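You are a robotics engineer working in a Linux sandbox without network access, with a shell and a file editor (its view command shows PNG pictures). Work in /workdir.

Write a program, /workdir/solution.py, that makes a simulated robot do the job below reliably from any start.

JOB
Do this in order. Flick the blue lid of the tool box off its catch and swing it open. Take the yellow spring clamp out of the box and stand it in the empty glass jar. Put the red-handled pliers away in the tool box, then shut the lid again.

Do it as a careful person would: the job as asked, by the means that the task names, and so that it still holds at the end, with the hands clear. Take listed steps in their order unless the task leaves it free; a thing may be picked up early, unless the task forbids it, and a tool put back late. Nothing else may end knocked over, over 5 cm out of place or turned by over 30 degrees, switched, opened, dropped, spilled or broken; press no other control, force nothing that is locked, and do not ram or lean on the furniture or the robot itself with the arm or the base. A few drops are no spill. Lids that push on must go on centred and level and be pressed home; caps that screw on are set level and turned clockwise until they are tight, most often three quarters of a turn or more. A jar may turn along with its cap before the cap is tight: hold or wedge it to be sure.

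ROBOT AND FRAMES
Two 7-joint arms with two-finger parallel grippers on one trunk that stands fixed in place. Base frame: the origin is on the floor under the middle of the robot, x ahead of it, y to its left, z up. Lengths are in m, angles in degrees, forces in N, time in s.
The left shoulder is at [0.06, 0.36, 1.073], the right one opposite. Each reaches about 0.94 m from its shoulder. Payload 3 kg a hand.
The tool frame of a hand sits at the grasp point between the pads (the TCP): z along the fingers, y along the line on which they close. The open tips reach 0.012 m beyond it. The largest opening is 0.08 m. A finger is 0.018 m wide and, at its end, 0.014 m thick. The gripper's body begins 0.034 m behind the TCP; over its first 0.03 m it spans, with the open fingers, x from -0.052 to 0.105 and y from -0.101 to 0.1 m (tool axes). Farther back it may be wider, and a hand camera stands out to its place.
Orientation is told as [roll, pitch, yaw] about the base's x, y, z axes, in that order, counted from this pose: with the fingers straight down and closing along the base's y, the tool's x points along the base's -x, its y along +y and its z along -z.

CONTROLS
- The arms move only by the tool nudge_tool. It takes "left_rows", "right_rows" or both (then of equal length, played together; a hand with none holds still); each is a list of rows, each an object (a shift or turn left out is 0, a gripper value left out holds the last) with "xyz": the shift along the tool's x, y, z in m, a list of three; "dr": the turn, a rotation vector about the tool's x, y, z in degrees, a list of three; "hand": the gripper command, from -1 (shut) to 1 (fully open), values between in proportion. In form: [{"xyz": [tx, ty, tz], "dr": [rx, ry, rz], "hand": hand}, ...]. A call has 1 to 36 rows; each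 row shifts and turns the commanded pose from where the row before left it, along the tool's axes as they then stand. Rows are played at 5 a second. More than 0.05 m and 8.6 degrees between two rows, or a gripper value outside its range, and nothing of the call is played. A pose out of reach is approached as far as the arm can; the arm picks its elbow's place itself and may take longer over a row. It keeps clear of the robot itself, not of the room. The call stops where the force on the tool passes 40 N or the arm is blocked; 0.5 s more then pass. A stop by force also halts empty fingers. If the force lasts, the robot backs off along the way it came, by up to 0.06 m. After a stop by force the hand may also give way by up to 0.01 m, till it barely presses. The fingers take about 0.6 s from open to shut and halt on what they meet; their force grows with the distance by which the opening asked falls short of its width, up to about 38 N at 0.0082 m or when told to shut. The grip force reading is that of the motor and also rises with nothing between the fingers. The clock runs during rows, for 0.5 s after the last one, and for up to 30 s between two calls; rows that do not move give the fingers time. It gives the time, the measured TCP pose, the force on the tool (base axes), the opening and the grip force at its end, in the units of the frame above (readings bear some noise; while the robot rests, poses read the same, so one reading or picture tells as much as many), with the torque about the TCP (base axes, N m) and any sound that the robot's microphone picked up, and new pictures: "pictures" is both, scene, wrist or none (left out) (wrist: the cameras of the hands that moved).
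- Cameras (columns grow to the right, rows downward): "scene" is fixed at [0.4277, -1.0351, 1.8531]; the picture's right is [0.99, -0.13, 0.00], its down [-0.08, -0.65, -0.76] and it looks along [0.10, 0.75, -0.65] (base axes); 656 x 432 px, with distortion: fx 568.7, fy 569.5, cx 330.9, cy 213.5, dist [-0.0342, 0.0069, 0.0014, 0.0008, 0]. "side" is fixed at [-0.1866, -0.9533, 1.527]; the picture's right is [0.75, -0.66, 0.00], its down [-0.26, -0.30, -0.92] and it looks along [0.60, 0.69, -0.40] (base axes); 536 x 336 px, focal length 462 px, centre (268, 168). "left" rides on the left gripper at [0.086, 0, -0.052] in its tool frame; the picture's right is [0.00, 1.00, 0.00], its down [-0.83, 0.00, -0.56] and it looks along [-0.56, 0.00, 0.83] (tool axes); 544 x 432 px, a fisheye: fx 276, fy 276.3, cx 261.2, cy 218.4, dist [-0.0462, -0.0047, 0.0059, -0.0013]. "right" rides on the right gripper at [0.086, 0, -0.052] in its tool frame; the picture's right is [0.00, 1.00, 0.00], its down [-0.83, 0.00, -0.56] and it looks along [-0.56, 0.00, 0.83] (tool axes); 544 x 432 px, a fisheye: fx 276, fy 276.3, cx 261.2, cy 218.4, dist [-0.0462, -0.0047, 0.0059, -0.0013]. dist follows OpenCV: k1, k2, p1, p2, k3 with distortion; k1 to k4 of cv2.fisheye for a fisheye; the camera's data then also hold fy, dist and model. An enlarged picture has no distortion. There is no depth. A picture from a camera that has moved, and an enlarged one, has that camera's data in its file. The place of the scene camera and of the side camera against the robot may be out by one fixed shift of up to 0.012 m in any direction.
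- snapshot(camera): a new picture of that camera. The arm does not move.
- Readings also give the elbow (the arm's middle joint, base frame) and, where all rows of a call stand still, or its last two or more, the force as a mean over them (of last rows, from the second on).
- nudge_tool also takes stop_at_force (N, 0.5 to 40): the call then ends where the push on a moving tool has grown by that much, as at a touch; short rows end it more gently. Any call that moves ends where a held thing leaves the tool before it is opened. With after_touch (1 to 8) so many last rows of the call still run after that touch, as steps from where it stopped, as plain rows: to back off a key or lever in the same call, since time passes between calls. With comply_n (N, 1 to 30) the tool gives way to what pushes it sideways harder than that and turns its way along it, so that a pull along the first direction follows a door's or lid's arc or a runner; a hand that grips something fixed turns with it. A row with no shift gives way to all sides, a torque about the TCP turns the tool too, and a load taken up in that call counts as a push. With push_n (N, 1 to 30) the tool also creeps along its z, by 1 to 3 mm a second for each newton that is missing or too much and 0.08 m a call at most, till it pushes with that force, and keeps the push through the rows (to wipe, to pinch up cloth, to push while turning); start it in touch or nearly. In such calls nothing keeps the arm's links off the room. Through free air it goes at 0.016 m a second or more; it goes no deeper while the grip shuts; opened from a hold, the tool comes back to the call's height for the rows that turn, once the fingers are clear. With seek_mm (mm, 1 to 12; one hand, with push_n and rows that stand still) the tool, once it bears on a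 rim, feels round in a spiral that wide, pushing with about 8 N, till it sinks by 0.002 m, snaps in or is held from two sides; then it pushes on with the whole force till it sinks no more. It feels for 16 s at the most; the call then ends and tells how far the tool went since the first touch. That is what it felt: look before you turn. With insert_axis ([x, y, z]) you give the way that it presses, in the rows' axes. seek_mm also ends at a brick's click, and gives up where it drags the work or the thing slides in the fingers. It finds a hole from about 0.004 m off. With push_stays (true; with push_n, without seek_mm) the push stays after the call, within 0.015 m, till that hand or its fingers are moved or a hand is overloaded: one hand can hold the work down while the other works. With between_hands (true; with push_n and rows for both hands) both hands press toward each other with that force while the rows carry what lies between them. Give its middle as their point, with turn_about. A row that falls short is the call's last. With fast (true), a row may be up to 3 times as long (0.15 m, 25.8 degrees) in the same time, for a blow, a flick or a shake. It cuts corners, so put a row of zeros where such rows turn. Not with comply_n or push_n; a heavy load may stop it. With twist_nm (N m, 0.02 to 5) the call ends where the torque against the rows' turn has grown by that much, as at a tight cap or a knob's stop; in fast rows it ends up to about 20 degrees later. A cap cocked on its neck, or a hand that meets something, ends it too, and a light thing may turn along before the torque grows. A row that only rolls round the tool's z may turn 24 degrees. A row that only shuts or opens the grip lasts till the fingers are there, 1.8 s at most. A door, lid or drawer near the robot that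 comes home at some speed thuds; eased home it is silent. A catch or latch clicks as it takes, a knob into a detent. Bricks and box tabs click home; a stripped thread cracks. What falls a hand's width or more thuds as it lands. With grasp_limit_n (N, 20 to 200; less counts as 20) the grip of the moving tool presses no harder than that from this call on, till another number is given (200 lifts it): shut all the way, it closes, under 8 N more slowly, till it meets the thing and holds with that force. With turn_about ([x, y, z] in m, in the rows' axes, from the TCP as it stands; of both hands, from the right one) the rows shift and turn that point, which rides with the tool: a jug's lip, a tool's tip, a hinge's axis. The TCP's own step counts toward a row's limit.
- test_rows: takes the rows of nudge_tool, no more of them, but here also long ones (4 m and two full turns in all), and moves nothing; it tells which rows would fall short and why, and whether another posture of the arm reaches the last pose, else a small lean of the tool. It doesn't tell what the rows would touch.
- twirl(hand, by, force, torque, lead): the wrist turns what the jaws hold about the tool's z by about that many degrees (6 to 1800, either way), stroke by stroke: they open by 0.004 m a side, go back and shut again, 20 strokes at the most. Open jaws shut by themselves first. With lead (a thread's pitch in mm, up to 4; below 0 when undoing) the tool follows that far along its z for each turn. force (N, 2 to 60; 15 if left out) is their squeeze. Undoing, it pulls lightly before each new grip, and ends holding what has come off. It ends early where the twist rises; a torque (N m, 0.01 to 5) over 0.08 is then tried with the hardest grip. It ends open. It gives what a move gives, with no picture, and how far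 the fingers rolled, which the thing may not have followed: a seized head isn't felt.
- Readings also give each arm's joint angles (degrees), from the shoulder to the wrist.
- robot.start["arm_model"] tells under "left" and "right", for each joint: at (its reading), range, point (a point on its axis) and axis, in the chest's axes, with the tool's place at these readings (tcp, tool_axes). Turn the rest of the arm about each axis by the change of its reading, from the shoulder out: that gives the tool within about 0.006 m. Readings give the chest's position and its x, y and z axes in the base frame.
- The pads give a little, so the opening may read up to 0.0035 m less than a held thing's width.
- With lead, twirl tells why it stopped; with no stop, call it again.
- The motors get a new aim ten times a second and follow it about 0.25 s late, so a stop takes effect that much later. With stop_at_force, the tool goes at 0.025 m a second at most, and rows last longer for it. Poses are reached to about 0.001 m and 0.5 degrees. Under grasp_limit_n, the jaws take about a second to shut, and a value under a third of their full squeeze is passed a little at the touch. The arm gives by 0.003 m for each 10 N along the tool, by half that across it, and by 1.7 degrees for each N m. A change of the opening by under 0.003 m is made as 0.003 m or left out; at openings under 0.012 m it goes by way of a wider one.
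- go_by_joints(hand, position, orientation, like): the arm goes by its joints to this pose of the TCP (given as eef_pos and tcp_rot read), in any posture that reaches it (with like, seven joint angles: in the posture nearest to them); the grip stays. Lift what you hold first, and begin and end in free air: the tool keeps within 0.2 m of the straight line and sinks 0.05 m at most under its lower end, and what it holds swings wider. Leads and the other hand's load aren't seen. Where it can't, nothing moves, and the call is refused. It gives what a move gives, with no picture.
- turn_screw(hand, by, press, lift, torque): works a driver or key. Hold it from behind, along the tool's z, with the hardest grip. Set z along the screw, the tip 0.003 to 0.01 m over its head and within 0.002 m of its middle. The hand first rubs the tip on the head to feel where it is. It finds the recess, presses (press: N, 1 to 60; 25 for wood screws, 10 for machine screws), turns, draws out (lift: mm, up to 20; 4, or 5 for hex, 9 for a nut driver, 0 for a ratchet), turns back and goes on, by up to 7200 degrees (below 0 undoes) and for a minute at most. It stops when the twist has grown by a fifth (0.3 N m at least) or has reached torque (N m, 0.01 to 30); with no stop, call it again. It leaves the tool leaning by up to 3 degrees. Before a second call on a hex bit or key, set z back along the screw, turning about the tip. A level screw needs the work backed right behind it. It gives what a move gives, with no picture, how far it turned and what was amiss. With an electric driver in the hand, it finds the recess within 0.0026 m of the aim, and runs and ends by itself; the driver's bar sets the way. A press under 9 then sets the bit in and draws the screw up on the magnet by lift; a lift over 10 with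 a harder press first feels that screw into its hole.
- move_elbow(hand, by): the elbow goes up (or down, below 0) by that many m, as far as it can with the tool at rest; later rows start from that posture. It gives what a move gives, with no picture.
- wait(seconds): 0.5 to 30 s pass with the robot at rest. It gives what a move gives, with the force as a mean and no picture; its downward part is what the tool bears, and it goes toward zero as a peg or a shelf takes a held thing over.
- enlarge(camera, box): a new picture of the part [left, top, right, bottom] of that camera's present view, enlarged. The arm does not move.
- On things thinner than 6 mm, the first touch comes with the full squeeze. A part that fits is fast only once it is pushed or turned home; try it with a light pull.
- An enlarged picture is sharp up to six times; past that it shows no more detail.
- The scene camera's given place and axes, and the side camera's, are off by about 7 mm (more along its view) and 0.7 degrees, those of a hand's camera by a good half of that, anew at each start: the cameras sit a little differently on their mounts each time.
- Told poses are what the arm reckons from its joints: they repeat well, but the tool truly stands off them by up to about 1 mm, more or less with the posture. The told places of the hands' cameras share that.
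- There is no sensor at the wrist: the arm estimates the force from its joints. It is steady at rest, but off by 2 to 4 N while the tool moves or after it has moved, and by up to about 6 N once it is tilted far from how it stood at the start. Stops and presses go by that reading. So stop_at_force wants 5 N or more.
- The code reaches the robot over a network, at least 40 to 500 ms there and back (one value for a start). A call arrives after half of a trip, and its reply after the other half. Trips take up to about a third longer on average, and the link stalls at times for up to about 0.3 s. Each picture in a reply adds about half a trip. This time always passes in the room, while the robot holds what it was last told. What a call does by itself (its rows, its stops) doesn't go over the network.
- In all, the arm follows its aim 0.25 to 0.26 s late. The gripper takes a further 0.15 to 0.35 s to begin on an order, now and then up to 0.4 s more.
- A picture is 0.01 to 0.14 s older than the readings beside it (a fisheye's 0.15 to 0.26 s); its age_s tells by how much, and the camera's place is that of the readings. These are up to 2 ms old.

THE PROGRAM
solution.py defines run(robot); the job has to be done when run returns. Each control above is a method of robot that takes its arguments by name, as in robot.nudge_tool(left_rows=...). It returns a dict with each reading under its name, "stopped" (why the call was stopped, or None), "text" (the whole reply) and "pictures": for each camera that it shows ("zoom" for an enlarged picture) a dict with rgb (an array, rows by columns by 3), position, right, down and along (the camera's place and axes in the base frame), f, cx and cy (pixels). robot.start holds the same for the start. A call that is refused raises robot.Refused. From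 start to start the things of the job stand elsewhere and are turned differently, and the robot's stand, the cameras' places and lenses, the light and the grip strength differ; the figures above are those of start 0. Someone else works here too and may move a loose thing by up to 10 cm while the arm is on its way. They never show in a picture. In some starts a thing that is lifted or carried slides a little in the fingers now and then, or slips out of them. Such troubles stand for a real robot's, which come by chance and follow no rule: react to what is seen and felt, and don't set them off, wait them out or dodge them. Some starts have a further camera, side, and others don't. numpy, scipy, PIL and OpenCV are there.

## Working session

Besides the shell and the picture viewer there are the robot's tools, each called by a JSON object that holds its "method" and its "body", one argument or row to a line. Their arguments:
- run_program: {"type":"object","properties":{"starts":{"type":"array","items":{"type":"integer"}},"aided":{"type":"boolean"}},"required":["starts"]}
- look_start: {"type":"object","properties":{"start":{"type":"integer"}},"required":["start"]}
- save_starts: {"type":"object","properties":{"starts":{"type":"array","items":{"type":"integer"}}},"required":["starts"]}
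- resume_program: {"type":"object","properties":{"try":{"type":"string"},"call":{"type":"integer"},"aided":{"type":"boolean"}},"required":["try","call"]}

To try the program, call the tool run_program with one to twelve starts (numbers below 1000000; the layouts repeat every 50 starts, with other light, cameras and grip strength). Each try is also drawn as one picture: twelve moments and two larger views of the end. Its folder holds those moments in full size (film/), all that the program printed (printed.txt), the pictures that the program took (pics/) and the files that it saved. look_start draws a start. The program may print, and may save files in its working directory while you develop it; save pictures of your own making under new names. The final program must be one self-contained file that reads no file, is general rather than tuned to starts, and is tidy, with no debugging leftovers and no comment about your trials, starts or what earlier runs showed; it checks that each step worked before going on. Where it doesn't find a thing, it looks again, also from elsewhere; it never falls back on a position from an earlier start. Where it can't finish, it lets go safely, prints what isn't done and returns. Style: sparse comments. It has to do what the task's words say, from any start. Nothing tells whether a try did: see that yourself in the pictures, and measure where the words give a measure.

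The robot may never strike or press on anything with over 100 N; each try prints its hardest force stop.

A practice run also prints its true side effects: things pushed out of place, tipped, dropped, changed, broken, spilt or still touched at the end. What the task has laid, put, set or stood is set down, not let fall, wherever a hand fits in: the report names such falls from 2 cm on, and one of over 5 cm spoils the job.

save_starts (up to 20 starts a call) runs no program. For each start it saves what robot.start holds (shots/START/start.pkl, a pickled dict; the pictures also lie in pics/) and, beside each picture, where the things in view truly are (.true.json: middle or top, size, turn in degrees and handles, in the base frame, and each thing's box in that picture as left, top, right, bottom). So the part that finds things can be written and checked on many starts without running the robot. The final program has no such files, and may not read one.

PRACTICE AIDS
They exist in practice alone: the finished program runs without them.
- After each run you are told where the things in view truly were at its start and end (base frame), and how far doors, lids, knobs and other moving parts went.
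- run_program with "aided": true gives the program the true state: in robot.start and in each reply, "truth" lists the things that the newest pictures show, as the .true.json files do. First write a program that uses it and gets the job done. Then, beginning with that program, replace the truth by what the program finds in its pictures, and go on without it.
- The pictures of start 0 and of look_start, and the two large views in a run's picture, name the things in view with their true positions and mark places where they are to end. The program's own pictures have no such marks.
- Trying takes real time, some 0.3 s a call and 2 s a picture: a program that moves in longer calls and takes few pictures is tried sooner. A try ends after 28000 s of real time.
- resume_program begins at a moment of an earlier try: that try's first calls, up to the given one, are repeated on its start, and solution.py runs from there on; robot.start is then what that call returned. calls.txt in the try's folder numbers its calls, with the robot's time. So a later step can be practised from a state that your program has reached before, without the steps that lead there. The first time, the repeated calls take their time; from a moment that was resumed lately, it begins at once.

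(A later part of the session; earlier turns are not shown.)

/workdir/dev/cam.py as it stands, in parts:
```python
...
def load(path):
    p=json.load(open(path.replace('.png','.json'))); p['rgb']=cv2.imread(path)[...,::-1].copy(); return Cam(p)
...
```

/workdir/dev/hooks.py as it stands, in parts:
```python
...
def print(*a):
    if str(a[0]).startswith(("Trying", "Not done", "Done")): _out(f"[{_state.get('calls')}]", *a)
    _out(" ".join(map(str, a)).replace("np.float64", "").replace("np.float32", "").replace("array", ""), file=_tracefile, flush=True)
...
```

View /workdir/runs/067_start7025/film.png

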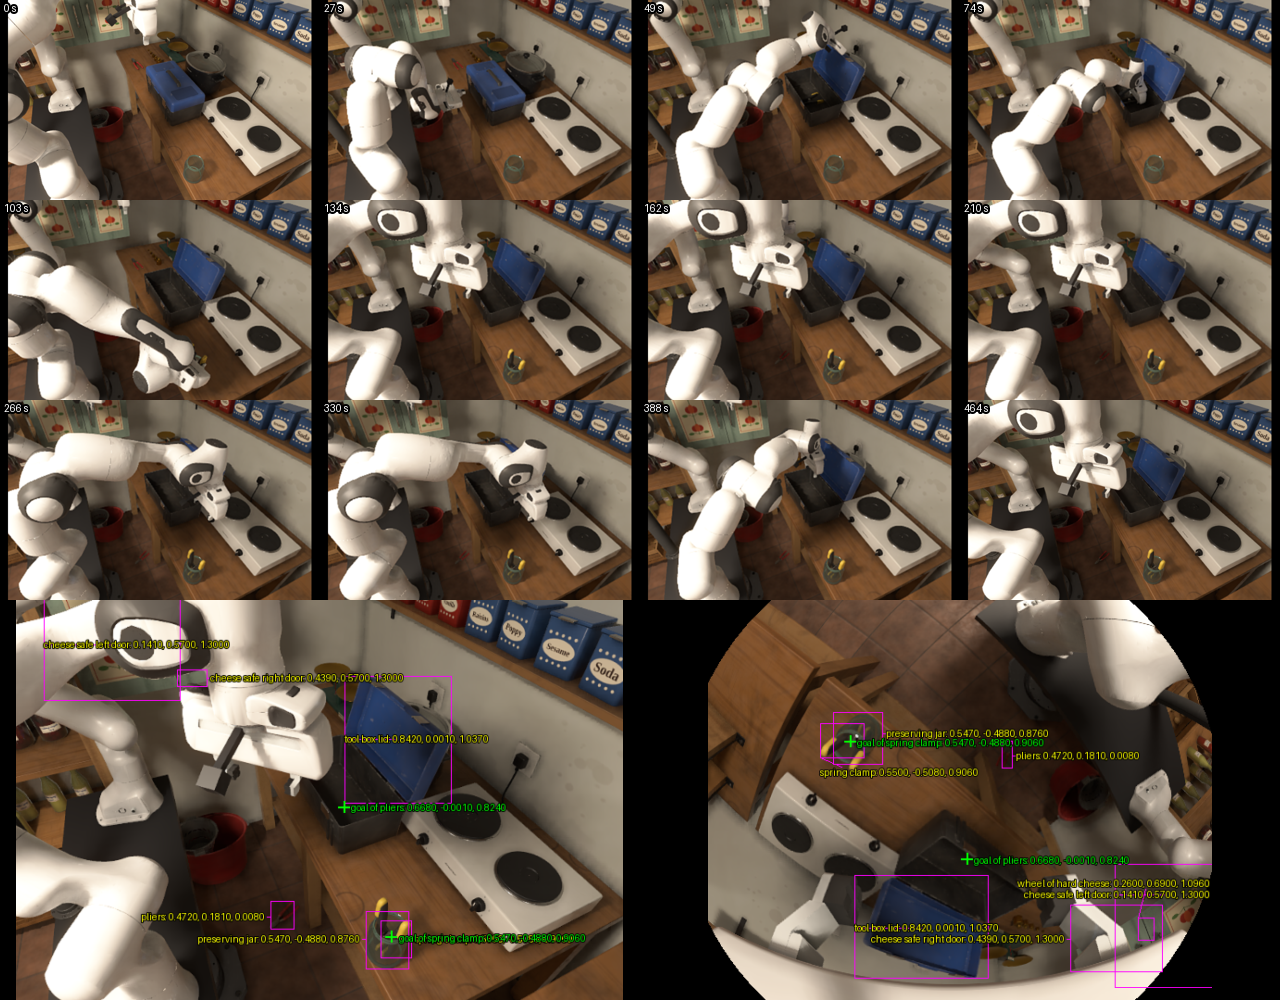

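```bash
cd /workdir; ls runs/067_start7025 runs/067_start7025/pics | head -80; cat dev/tr.sh; cut -c1-220 runs/067_start7025/calls.txt | sed -n 55,100p
```

```text
runs/067_start7025:
calls.txt
film
film.png
pics
printed.txt
solution.py

runs/067_start7025/pics:
000_left.json
000_left.png
000_right.json
000_right.png
000_scene.json
000_scene.png
000_side.json
000_side.png
001_right.json
001_right.png
002_left.json
002_left.png
003_right.json
003_right.png
009_right.json
009_right.png
017_right.json
017_right.png
021_right.json
021_right.png
032_right.json
032_right.png
035_right.json
035_right.png
037_right.json
037_right.png
040_right.json
040_right.png
049_right.json
049_right.png
053_right.json
053_right.png
055_right.json
055_right.png
059_right.json
059_right.png
074_right.json
074_right.png
079_left.json
079_left.png
082_left.json
082_left.png
084_left.json
084_left.png
090_left.json
090_left.png
094_left.json
094_left.png
096_left.json
096_left.png
099_left.json
099_left.png
101_left.json
101_left.png
103_left.json
103_left.png
110_right.json
110_right.png
113_right.json
113_right.png
116_right.json
116_right.png
120_left.json
120_left.png
122_left.json
122_left.png
124_left.json
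124_left.png
127_left.json
127_left.png
131_right.json
#!/bin/bash
# tr.sh run from to
grep -v '^  File\|^    [a-z_~^]\|^Traceback' /workdir/runs/$1/trace.txt | awk -v a="${2:-0}" -v b="${3:-9999}" '{ if (match($0,/^\[[0-9]+\]/)) n=substr($0,2,RLENGTH-2)+0; if (n>=a && n<=b) print }' | sed -e 's/; the commanded pose is now the measured one//; s/  */ /g; s/ (the readings are from after the stop)//' | cut -c1-${W:-260}
55 125.8 s nudge_tool
56 126.2 s snapshot
57 129.2 s nudge_tool
58 133.7 s nudge_tool
59 136.2 s nudge_tool
60 136.7 s snapshot
61 142.4 s nudge_tool
62 142.9 s snapshot
63 144.9 s nudge_tool
64 145.4 s snapshot
65 147.0 s nudge_tool
66 149.7 s nudge_tool
67 152.2 s nudge_tool
68 155.3 s nudge_tool
69 155.8 s snapshot
70 158.3 s nudge_tool
71 162.0 s nudge_tool
72 162.5 s snapshot
73 168.4 s nudge_tool
74 168.9 s snapshot
75 171.7 s nudge_tool
76 172.1 s snapshot
77 175.4 s nudge_tool
78 175.8 s snapshot
79 180.0 s nudge_tool
80 180.4 s snapshot
81 183.5 s go_by_joints
82 185.4 s go_by_joints
83 187.3 s go_by_joints
84 189.1 s go_by_joints
85 191.8 s nudge_tool
86 192.3 s snapshot
87 195.0 s nudge_tool
88 195.4 s snapshot
89 202.2 s nudge_tool
90 203.3 s nudge_tool
91 203.8 s snapshot
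92 210.0 s nudge_tool
93 212.9 s nudge_tool
94 213.3 s snapshot
95 216.0 s nudge_tool
96 216.5 s snapshot
97 219.9 s nudge_tool
98 220.3 s snapshot
99 224.5 s nudge_tool
100 224.9 s snapshot
```

```bash
cd /workdir; cat dev/hooks.py | head -80; cut -c1-220 runs/067_start7025/calls.txt | sed -n 1,75p | tr '\n' ';'; python3 - <<'E'
import json,glob
from PIL import Image
fs=[f for f in sorted(glob.glob('runs/067_start7025/pics/*_left.png')) if 70<int(f.split('/')[-1][:3])<104]
print(fs)
W=Image.new('RGB',(544*3,432*3))
for i,f in enumerate(fs[:9]):
    W.paste(Image.open(f),(544*(i%3),432*(i//3)))
    j=json.load(open(f[:-3]+'json')); print(f[-12:],j.get('position'),j.get('along'))
W.save('/tmp/m.png')
E
```

```text
# ================= DEV HOOKS
import pickle, time, traceback
np.set_printoptions(precision=4, suppress=True, linewidth=220)
_log = []
_out = print
_tracefile = open("trace.txt", "w")
def print(*a):
    if str(a[0]).startswith(("Trying", "Not done", "Done")): _out(f"[{_state.get('calls')}]", *a)
    _out(" ".join(map(str, a)).replace("np.float64", "").replace("np.float32", "").replace("array", ""), file=_tracefile, flush=True)
_state = {"n": 0, "last": None, "robot": None}
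_NAMES = ("tool box", "tool box lid", "preserving jar", "pliers", "spring clamp")
def _truth(r):
    return {t["name"]: t for t in r.get("truth") or [] if t["name"] in _NAMES and "centre" in t}
_seen = {}
def _brief(T):
    out = []
    for k, v in T.items():
        line = f"{k.split()[-1]}: {v['centre']} " + " ".join(f"{a[:4]}={v[a]}" for a in ("yaw", "tilt", "now", "foot_top_z") if a in v)
        if _seen.get(k) != line: out.append(line)
        _seen[k] = line
    return "; ".join(out)
class _Spy:
    def __init__(s, robot):
        s._r = robot; s.start = robot.start; s.Refused = robot.Refused; s.calls = 0
    def __getattr__(s, name):
        f = getattr(s._r, name)
        def g(**k):
            r = f(**k); s.calls += 1; _state['calls'] = s.calls
            h = k.get("hand") or k.get("camera") or ("left" if "left_rows" in k else "right")
            _state["last"] = r
            if name in ("snapshot", "enlarge"):
                print(f"[{s.calls}] look {h}", _brief(_truth(r)))
            else:
                extra = [l for l in r["text"].split("\n") if not l.startswith(("left", "right", "chest", "clock"))]
                print(f"[{s.calls}] {name[:5]} {h} t={r['clock']}", r[h + "_eef_pos"], r[h + "_tcp_rot"], "F", r[h + "_ft_force"], "op", r[h + "_opening"], r[h + "_finger_force"], "q", [round(x) for x in r[h + "_joint angles"]], *extra)
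            return r
        return g
def _wrap_finder(name):
    f = globals()[name]
    def g(view, *a):
        out = f(view, *a)
        if not isinstance(view, list) and hasattr(view, "tag"):
            _log.append((name, view.tag, [x.name if isinstance(x, Tool) else x for x in a], out))
        print("   >", name, getattr(view, "tag", ""), [x.name for x in a if isinstance(x, Tool)], out if name not in ("find_held", "fit_held") else (out[0][0], Rotation.from_matrix(out[0][1] @ FLIPPED).as_euler("YZX", degrees=True), out[1]))
        if name == "fit_held":
            n = out[0][1][:, 2] * np.sign(out[0][1][2, 2]); print("   bite", round(1000 * (np.abs(n) @ [0.009, -0.024 if a[0] is PLIERS else -0.034, 0.012] - out[0][0] @ n + a[0].thickness / 2), 1))
        return out
    globals()[name] = g
for _n in ("find_shut_box", "fit_box", "find_jar", "find_lying", "find_held", "fit_held", "jar_has_moved", "standing_match"):
    _wrap_finder(_n)
_look = Hand.look
def _look2(self):
    v = _look(self); _state["n"] += 1; v.tag = _state["n"]
    r = _state["last"]; p = dict(r["pictures"][self.side]); p["rgb"] = cv2.imencode(".png", p["rgb"])[1]
    _log.append(("view", v.tag, dict(picture=p, mount=self.mount, pose=self.pose(), opening=self.opening(), truth=_truth(r), side=self.side)))
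    return v
Hand.look = _look2
def _trace(cls, name):
    f = getattr(cls, name)
    def g(self, *a, **k):
        t = time.process_time()
        if cls is Job: print("==", name)
        out = f(self, *a, **k)
        if name == "travel": print("   travel", a[0].side, a[2].round(), out)
        return out
    setattr(cls, name, g)
_trace(Planner, "travel")
for _n in dir(Job):
    if _n in ("open_lid", "flick", "raise_lid", "lower_lid", "press_lid", "shut_lid", "take_clamp", "move_clamp", "aim_at_jar", "stand_clamp", "clamp_stands", "stow_pliers", "aim_at_box", "push_aside", "hover", "locate", "locate_jar", "lay_on_counter", "lay_down", "survey", "let_go"):
        _trace(Job, _n)
_run = run
def run(robot):
    try:
        _run(_Spy(robot))
    except Exception:
        _out(traceback.format_exc().strip().split("\n")[-1]); print(traceback.format_exc())
    finally:
        pickle.dump(_log, open("log.pkl", "wb"))
1 0.8 s snapshot;2 1.4 s snapshot;3 2.2 s snapshot;4 7.1 s nudge_tool;5 14.4 s nudge_tool;6 16.3 s nudge_tool;7 16.8 s snapshot;8 18.9 s nudge_tool;9 20.9 s nudge_tool;10 22.2 s nudge_tool;11 25.2 s nudge_tool;12 27.3 s nudge_tool;13 27.8 s snapshot;14 31.8 s nudge_tool;15 33.8 s nudge_tool;16 34.2 s snapshot;17 35.6 s nudge_tool;18 38.4 s nudge_tool;19 40.7 s nudge_tool;20 48.8 s nudge_tool;21 51.2 s nudge_tool;22 52.7 s nudge_tool;23 54.2 s nudge_tool;24 54.6 s snapshot;25 61.9 s nudge_tool;26 62.4 s snapshot;27 64.7 s nudge_tool;28 65.1 s snapshot;29 67.1 s nudge_tool;30 67.6 s snapshot;31 69.2 s nudge_tool;32 72.0 s nudge_tool;33 73.5 s nudge_tool;34 75.6 s nudge_tool;35 76.9 s nudge_tool;36 79.9 s nudge_tool;37 80.3 s snapshot;38 82.9 s nudge_tool;39 89.5 s nudge_tool;40 90.0 s snapshot;41 93.1 s nudge_tool;42 93.5 s snapshot;43 95.2 s nudge_tool;44 97.5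 s nudge_tool;45 98.0 s snapshot;46 103.0 s nudge_tool;47 105.3 s nudge_tool;48 107.8 s nudge_tool;49 111.9 s nudge_tool;50 113.6 s nudge_tool;51 116.9 s nudge_tool;52 119.3 s nudge_tool;53 122.9 s nudge_tool;54 124.6 s nudge_tool;55 125.8 s nudge_tool;56 126.2 s snapshot;57 129.2 s nudge_tool;58 133.7 s nudge_tool;59 136.2 s nudge_tool;60 136.7 s snapshot;61 142.4 s nudge_tool;62 142.9 s snapshot;63 144.9 s nudge_tool;64 145.4 s snapshot;65 147.0 s nudge_tool;66 149.7 s nudge_tool;67 152.2 s nudge_tool;68 155.3 s nudge_tool;69 155.8 s snapshot;70 158.3 s nudge_tool;71 162.0 s nudge_tool;72 162.5 s snapshot;73 168.4 s nudge_tool;74 168.9 s snapshot;75 171.7 s nudge_tool;['runs/067_start7025/pics/079_left.png', 'runs/067_start7025/pics/082_left.png', 'runs/067_start7025/pics/084_left.png', 'runs/067_start7025/pics/090_left.png', 'runs/067_start7025/pics/094_left.png', 'runs/067_start7025/pics/096_left.png', 'runs/067_start7025/pics/099_left.png', 'runs/067_start7025/pics/101_left.png', 'runs/067_start7025/pics/103_left.png']
079_left.png [0.5319, 0.377, 1.1706] [0.5609, -0.0019, -0.8278]
082_left.png [0.6193, 0.3895, 0.9966] [-0.0908, 0.7528, -0.652]
084_left.png [0.616, 0.4236, 0.9114] [-0.0911, 0.7526, -0.6522]
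090_left.png [0.619, 0.3888, 0.9969] [-0.077, 0.7517, -0.655]
094_left.png [0.6184, 0.2964, 1.1209] [-0.0024, 0.8098, -0.5868]
096_left.png [0.5316, 0.3769, 1.1715] [0.5637, 0.0039, -0.826]
099_left.png [0.5322, 0.2572, 1.1714] [0.5634, 0.0044, -0.8261]
101_left.png [0.5766, -0.0047, 1.1106] [0.559, 0.0093, -0.8292]
103_left.png [0.4189, -0.2634, 1.1201] [0.8107, 0.0031, -0.5855]
```

View /tmp/m.png

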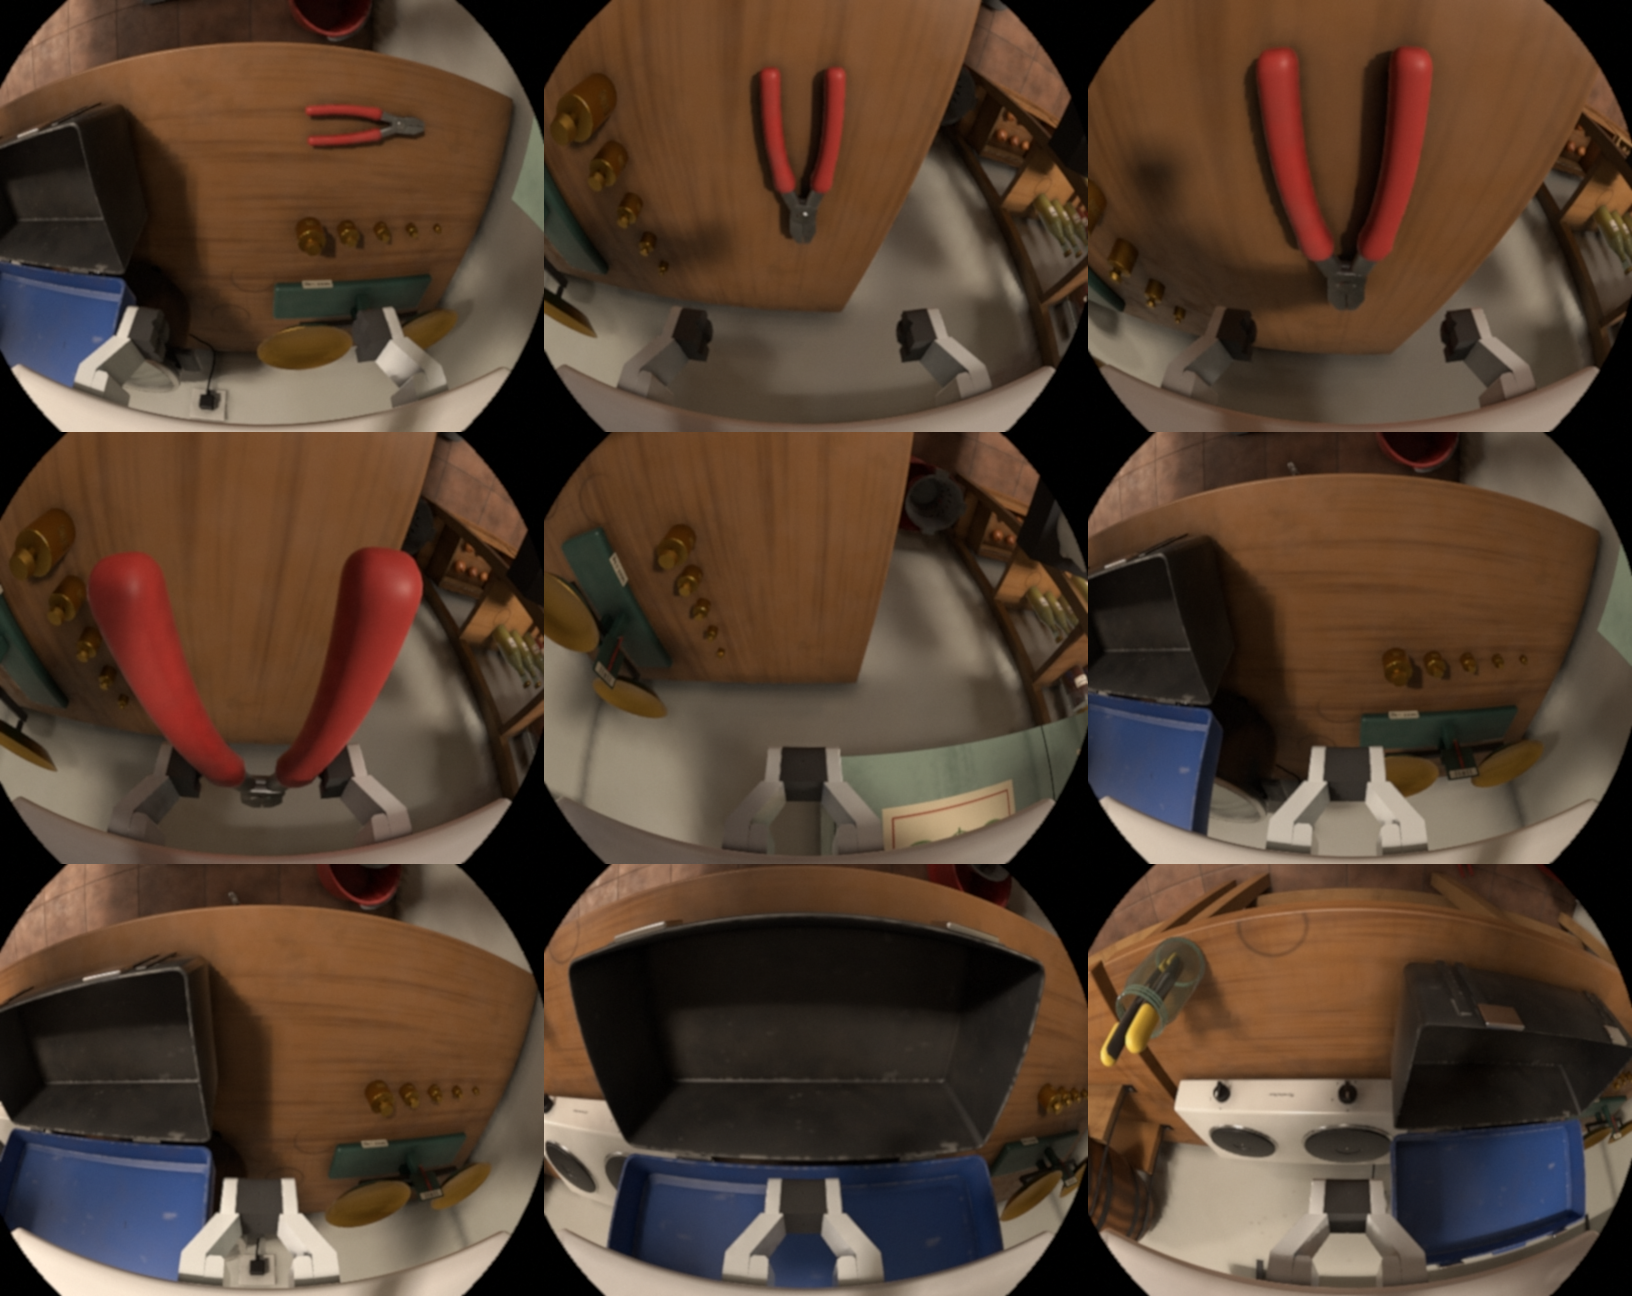

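```bash
cd /workdir; cat > /tmp/mont.py <<'E'
import json,glob,sys
from PIL import Image, ImageDraw
run,a,b=sys.argv[1],int(sys.argv[2]),int(sys.argv[3])
fs=[f for f in sorted(glob.glob(f'runs/{run}/pics/*.png')) if a<=int(f.split('/')[-1][:3])<=b]
n=len(fs); cols=6; rows=(n+cols-1)//cols
W=Image.new('RGB',(272*cols,216*rows))
for i,f in enumerate(fs):
    im=Image.open(f).resize((272,216)); j=json.load(open(f[:-3]+'json'))
    d=ImageDraw.Draw(im); d.text((2,2),f.split('/')[-1][:-4]+' '+str([round(x,2) for x in j['position']]),fill=(255,255,0))
    W.paste(im,(272*(i%cols),216*(i//cols)))
W.save('/tmp/m.png'); print(n)
E
ls runs/067_start7024/pics/*.png | sed 's/.*\///' | tr '\n' ' '; python3 /tmp/mont.py 067_start7024 75 190; cut -c1-220 runs/067_start7024/calls.txt | sed -n 55,140p | tr '\n' ';'
```

```text
000_left.png 000_right.png 000_scene.png 000_side.png 001_right.png 002_left.png 003_right.png 009_right.png 017_right.png 025_right.png 029_right.png 038_right.png 041_right.png 043_right.png 045_right.png 054_right.png 058_right.png 060_right.png 064_right.png 077_right.png 082_left.png 085_left.png 087_left.png 093_left.png 102_left.png 108_left.png 110_left.png 117_left.png 120_left.png 123_left.png 130_left.png 133_left.png 135_left.png 142_left.png 146_left.png 148_left.png 153_left.png 156_left.png 158_left.png 164_left.png 168_right.png 181_right.png 23
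55 104.1 s nudge_tool;56 105.5 s nudge_tool;57 107.4 s nudge_tool;58 109.2 s nudge_tool;59 112.5 s nudge_tool;60 113.9 s nudge_tool;61 114.0 s snapshot;62 116.3 s nudge_tool;63 120.6 s nudge_tool;64 122.9 s nudge_tool;65 123.0 s snapshot;66 130.5 s nudge_tool;67 130.6 s snapshot;68 132.4 s nudge_tool;69 132.5 s snapshot;70 133.6 s nudge_tool;71 136.1 s nudge_tool;72 138.0 s nudge_tool;73 140.8 s nudge_tool;74 140.9 s snapshot;75 145.2 s nudge_tool;76 147.4 s nudge_tool;77 150.8 s go_by_joints;78 152.3 s go_by_joints;79 154.1 s go_by_joints;80 155.8 s go_by_joints;81 155.9 s snapshot;82 159.9 s go_by_joints;83 161.3 s go_by_joints;84 162.8 s go_by_joints;85 164.4 s nudge_tool;86 164.6 s snapshot;87 166.2 s nudge_tool;88 166.3 s snapshot;89 167.4 s nudge_tool;90 169.8 s nudge_tool;91 171.9 s nudge_tool;92 174.2 s nudge_tool;93 177.5 s nudge_tool;94 177.6 s snapshot;95 180.8 s nudge_tool;96 182.4 s nudge_tool;97 182.5 s snapshot;98 184.1 s nudge_tool;99 184.2 s snapshot;100 185.3 s nudge_tool;101 187.8 s nudge_tool;102 189.7 s nudge_tool;103 191.2 s nudge_tool;104 194.6 s nudge_tool;105 194.7 s snapshot;106 198.0 s nudge_tool;107 199.6 s nudge_tool;108 199.7 s snapshot;109 201.3 s nudge_tool;110 201.4 s snapshot;111 202.5 s nudge_tool;112 205.0 s nudge_tool;113 207.0 s nudge_tool;114 208.2 s nudge_tool;115 211.7 s nudge_tool;116 211.8 s snapshot;117 214.8 s nudge_tool;118 216.5 s nudge_tool;119 216.6 s snapshot;120 218.2 s nudge_tool;121 218.3 s snapshot;122 219.4 s nudge_tool;123 221.8 s nudge_tool;124 223.8 s nudge_tool;125 226.6 s nudge_tool;126 226.7 s snapshot;127 231.9 s nudge_tool;128 232.0 s snapshot;129 234.8 s nudge_tool;130 234.9 s snapshot;131 243.0 s nudge_tool;132 244.9 s nudge_tool;133 247.7 s nudge_tool;134 250.9 s nudge_tool;135 251.1 s snapshot;136 257.1 s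 nudge_tool;137 263.0 s nudge_tool;138 263.2 s snapshot;139 264.3 s nudge_tool;140 266.7 s nudge_tool;
```

View /tmp/m.png

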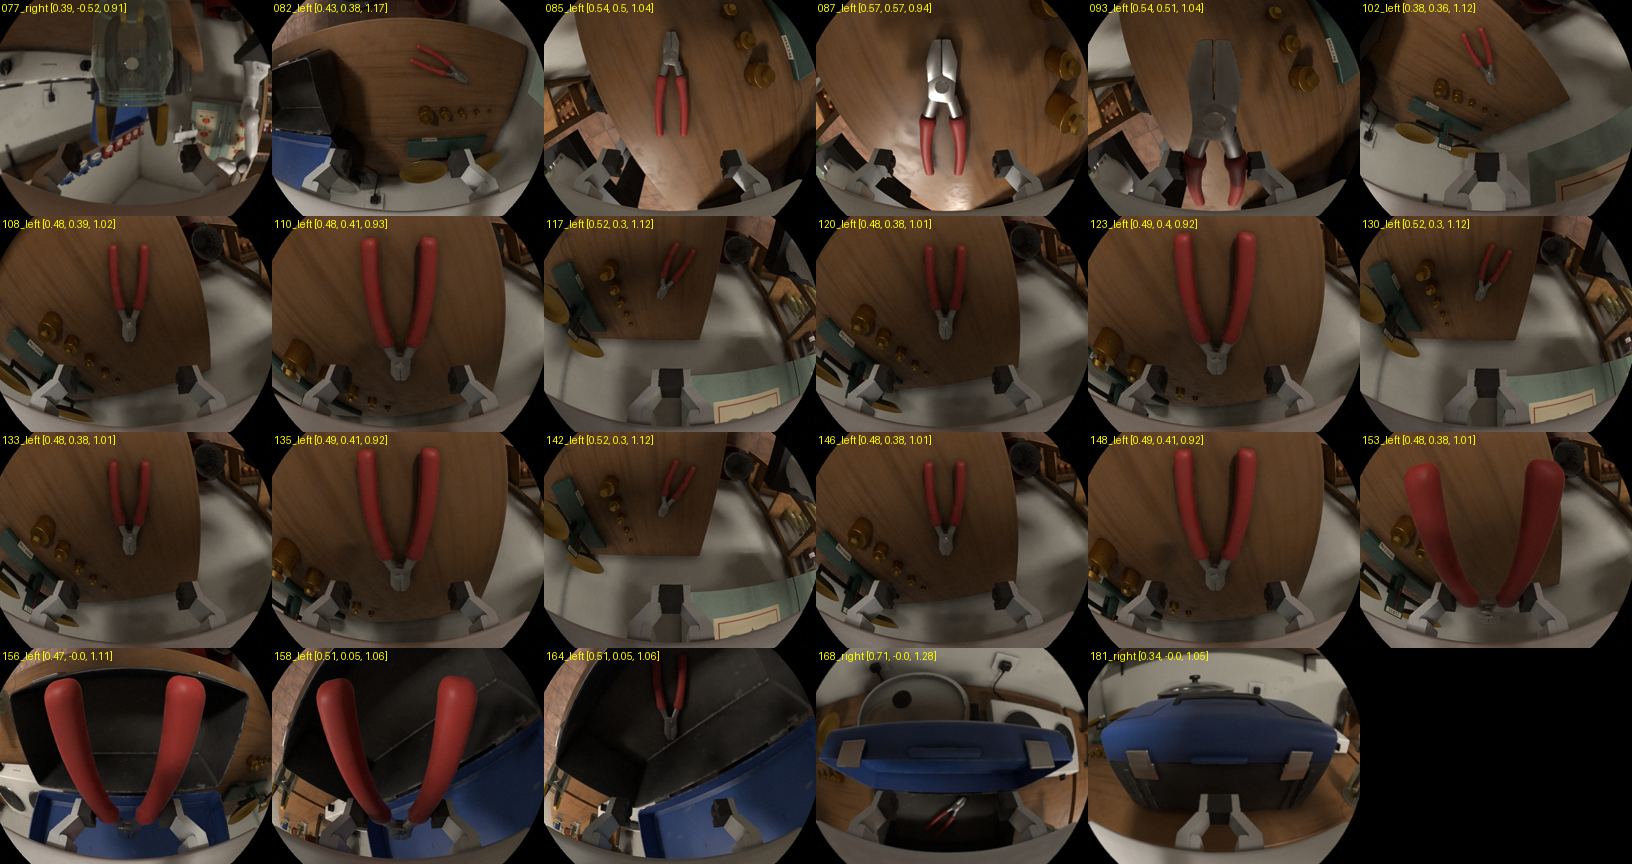

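```bash
cd /workdir; cat dev/build.sh; dev/build.sh; wc -l solution.py
```

```text
#!/bin/bash
cd /workdir
cat src/[0-8]*.py > solution.py
if [ "$1" != final ]; then cat dev/hooks.py >> solution.py; [ -n "$1" ] && cat "$1" >> solution.py; fi
python -c "import ast;ast.parse(open('solution.py').read())" && wc -l solution.py
1724 solution.py
1724 solution.py
```

{"method": "run_program", "body": {
  "starts": [7024,7025,7018],
  "aided": true
}}

```text
start 7024: the program ran to its end; ended at 242 s after 117 calls; force stops 0; side effects: none; picture: runs/068_start7024/film.png
truly, at the start (base frame, m): tool box lid middle [0.579, 0.0, 0.987], turned to -0.0 degrees (shut 0.0, open 105.0); preserving jar middle [0.468, -0.394, 0.876], turned 132.0 degrees; pliers middle [0.541, 0.487, 0.828], turned 66.0 degrees; cheese safe right door middle [0.339, 0.57, 1.3], turned to 0.0 degrees (shut 0.0, open 95.0); cinnamon tin middle [0.99, 0.238, 1.357], turned -93.0 degrees; slow cooker lid middle [0.863, 0.09, 1.025], turned -90.0 degrees; cinnamon tin lid middle [0.989, 0.238, 1.42], turned to -0.0 degrees (shut 0.0, open 105.0); salt tin middle [0.99, 0.362, 1.357], turned -94.0 degrees
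truly, at the end (base frame, m): tool box lid middle [0.58, -0.001, 0.987], turned to -0.0 degrees (shut 0.0, open 105.0); spring clamp middle [0.487, -0.405, 0.904], turned -36.0 degrees; preserving jar middle [0.469, -0.394, 0.876], turned 130.0 degrees; pliers middle [0.584, -0.01, 0.832], turned -42.0 degrees; tool box top [0.581, -0.001, 0.824], turned -90.0 degrees; cheese safe right door middle [0.339, 0.57, 1.3], turned to 0.0 degrees (shut 0.0, open 95.0); 500 g brass weight middle [0.68, 0.452, 0.847], turned -90.0 degrees; 200 g brass weight middle [0.68, 0.514, 0.84], turned -90.0 degrees; balance weights pan middle [0.85, 0.452, 0.931], turned to -0.0 degrees (shut -9.0, open 9.0); 100 g brass weight middle [0.68, 0.576, 0.836], turned -90.0 degrees
truly, parts that move: tool box lid turns from 0 (shut) to 105 (open) degrees: -0 at the start, -0 to 105 on the way, -0 at the end; cheese safe right door turns from 0 (shut) to 95 (open) degrees: 0 at the start, 0 to 0 on the way, 0 at the end; cinnamon tin lid turns from 0 (shut) to 105 (open) degrees: -0 at the start, -0 to -0 on the way, -0 at the end; balance weights pan turns from -9 (shut) to 9 (open) degrees: -0 at the start, -0 to -0 on the way, -0 at the end; jam table spoon drawer slides from 0 (shut) to 352 (open) mm: 0 at the start, 0 to 0 on the way, 0 at the end; left hot plate heat dial turns from 210 (shut) to 0 (open) degrees: 210 at the start, 210 to 210 on the way, 210 at the end; jam table lid drawer slides from 0 (shut) to 352 (open) mm: 0 at the start, 0 to 0 on the way, 0 at the end; raisins tin lid turns from 0 (shut) to 105 (open) degrees: -0 at the start, -0 to -0 on the way, -0 at the end
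[72] Trying to put the pliers in the box: the pliers slid toward the fingertips.
[117] Done.

start 7025: the program ran to its end; ended at 363 s after 152 calls; force stops 0; side effects: none; picture: runs/068_start7025/film.png
truly, at the start (base frame, m): tool box lid middle [0.679, 0.0, 0.987], turned to -0.0 degrees (shut 0.0, open 105.0); preserving jar middle [0.55, -0.485, 0.876], turned 1.0 degrees; pliers middle [0.613, 0.523, 0.828], turned 96.0 degrees; cheese safe right door middle [0.439, 0.57, 1.3], turned to 0.0 degrees (shut 0.0, open 95.0)
truly, at the end (base frame, m): tool box lid middle [0.682, -0.001, 0.987], turned to -0.0 degrees (shut 0.0, open 105.0); spring clamp middle [0.559, -0.505, 0.905], turned -78.0 degrees; preserving jar middle [0.549, -0.486, 0.876], turned 1.0 degrees; pliers middle [0.694, -0.005, 0.832], turned 43.0 degrees; tool box top [0.683, -0.001, 0.824], turned -90.0 degrees; cheese safe right door middle [0.439, 0.57, 1.3], turned to 0.0 degrees (shut 0.0, open 95.0); cheese safe left door middle [0.141, 0.57, 1.3], turned to 0.0 degrees (shut 0.0, open 95.0); wheel of hard cheese middle [0.26, 0.69, 1.096], turned -180.0 degrees
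truly, parts that move: tool box lid turns from 0 (shut) to 105 (open) degrees: -0 at the start, -0 to 105 on the way, -0 at the end; cheese safe right door turns from 0 (shut) to 95 (open) degrees: 0 at the start, 0 to 0 on the way, 0 at the end; left hot plate heat dial turns from 210 (shut) to 0 (open) degrees: 210 at the start, 210 to 210 on the way, 210 at the end; raisins tin lid turns from 0 (shut) to 105 (open) degrees: -0 at the start, -0 to -0 on the way, -0 at the end; vanilla tin lid turns from 0 (shut) to 105 (open) degrees: -0 at the start, -0 to -0 on the way, -0 at the end; poppy tin lid turns from 0 (shut) to 105 (open) degrees: -0 at the start, -0 to -0 on the way, -0 at the end; slow cooker heat dial turns from 210 (shut) to 0 (open) degrees: 210 at the start, 210 to 210 on the way, 210 at the end; right hot plate heat dial turns from 210 (shut) to 0 (open) degrees: 210 at the start, 210 to 210 on the way, 210 at the end
[71] Trying to put the pliers in the box: the pliers slid toward the fingertips.
[86] Trying to put the pliers in the box: the pliers slid toward the fingertips.
[101] Trying to put the pliers in the box: the pliers slid toward the fingertips.
[112] Trying to put the pliers in the box: the pliers slipped out of the fingers.
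[152] Done.

start 7018: the program ran to its end; ended at 224 s after 98 calls; force stops 0; side effects: none; picture: runs/068_start7018/film.png
truly, at the start (base frame, m): tool box lid middle [0.629, 0.0, 0.987], turned to -0.0 degrees (shut 0.0, open 105.0); preserving jar middle [0.614, -0.291, 0.876], turned 82.0 degrees; pliers middle [0.584, 0.522, 0.828], turned -146.0 degrees; cheese safe right door middle [0.389, 0.57, 1.3], turned to 0.0 degrees (shut 0.0, open 95.0)
truly, at the end (base frame, m): tool box lid middle [0.628, 0.0, 0.987], turned to -0.0 degrees (shut 0.0, open 105.0); spring clamp middle [0.626, -0.307, 0.903], turned -59.0 degrees; preserving jar middle [0.613, -0.29, 0.876], turned 82.0 degrees; pliers middle [0.605, 0.01, 0.832], turned -137.0 degrees; tool box top [0.629, 0.0, 0.824], turned -90.0 degrees; cheese safe right door middle [0.389, 0.57, 1.3], turned to 0.0 degrees (shut 0.0, open 95.0); cheese safe left door middle [0.091, 0.57, 1.3], turned to 0.0 degrees (shut 0.0, open 95.0)
truly, parts that move: tool box lid turns from 0 (shut) to 105 (open) degrees: -0 at the start, -0 to 104.1 on the way, -0 at the end; cheese safe right door turns from 0 (shut) to 95 (open) degrees: 0 at the start, 0 to 0 on the way, 0 at the end; cheese safe left door turns from 0 (shut) to 95 (open) degrees: 0 at the start, 0 to 0 on the way, 0 at the end; jam table spoon drawer slides from 0 (shut) to 352 (open) mm: 0 at the start, 0 to 0 on the way, 0 at the end; left hot plate heat dial turns from 210 (shut) to 0 (open) degrees: 210 at the start, 210 to 210 on the way, 210 at the end; jam table lid drawer slides from 0 (shut) to 352 (open) mm: 0 at the start, 0 to 0 on the way, 0 at the end; raisins tin lid turns from 0 (shut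) to 105 (open) degrees: -0 at the start, -0 to -0 on the way, -0 at the end; vanilla tin lid turns from 0 (shut) to 105 (open) degrees: -0 at the start, -0 to -0 on the way, -0 at the end
[98] Done.
```

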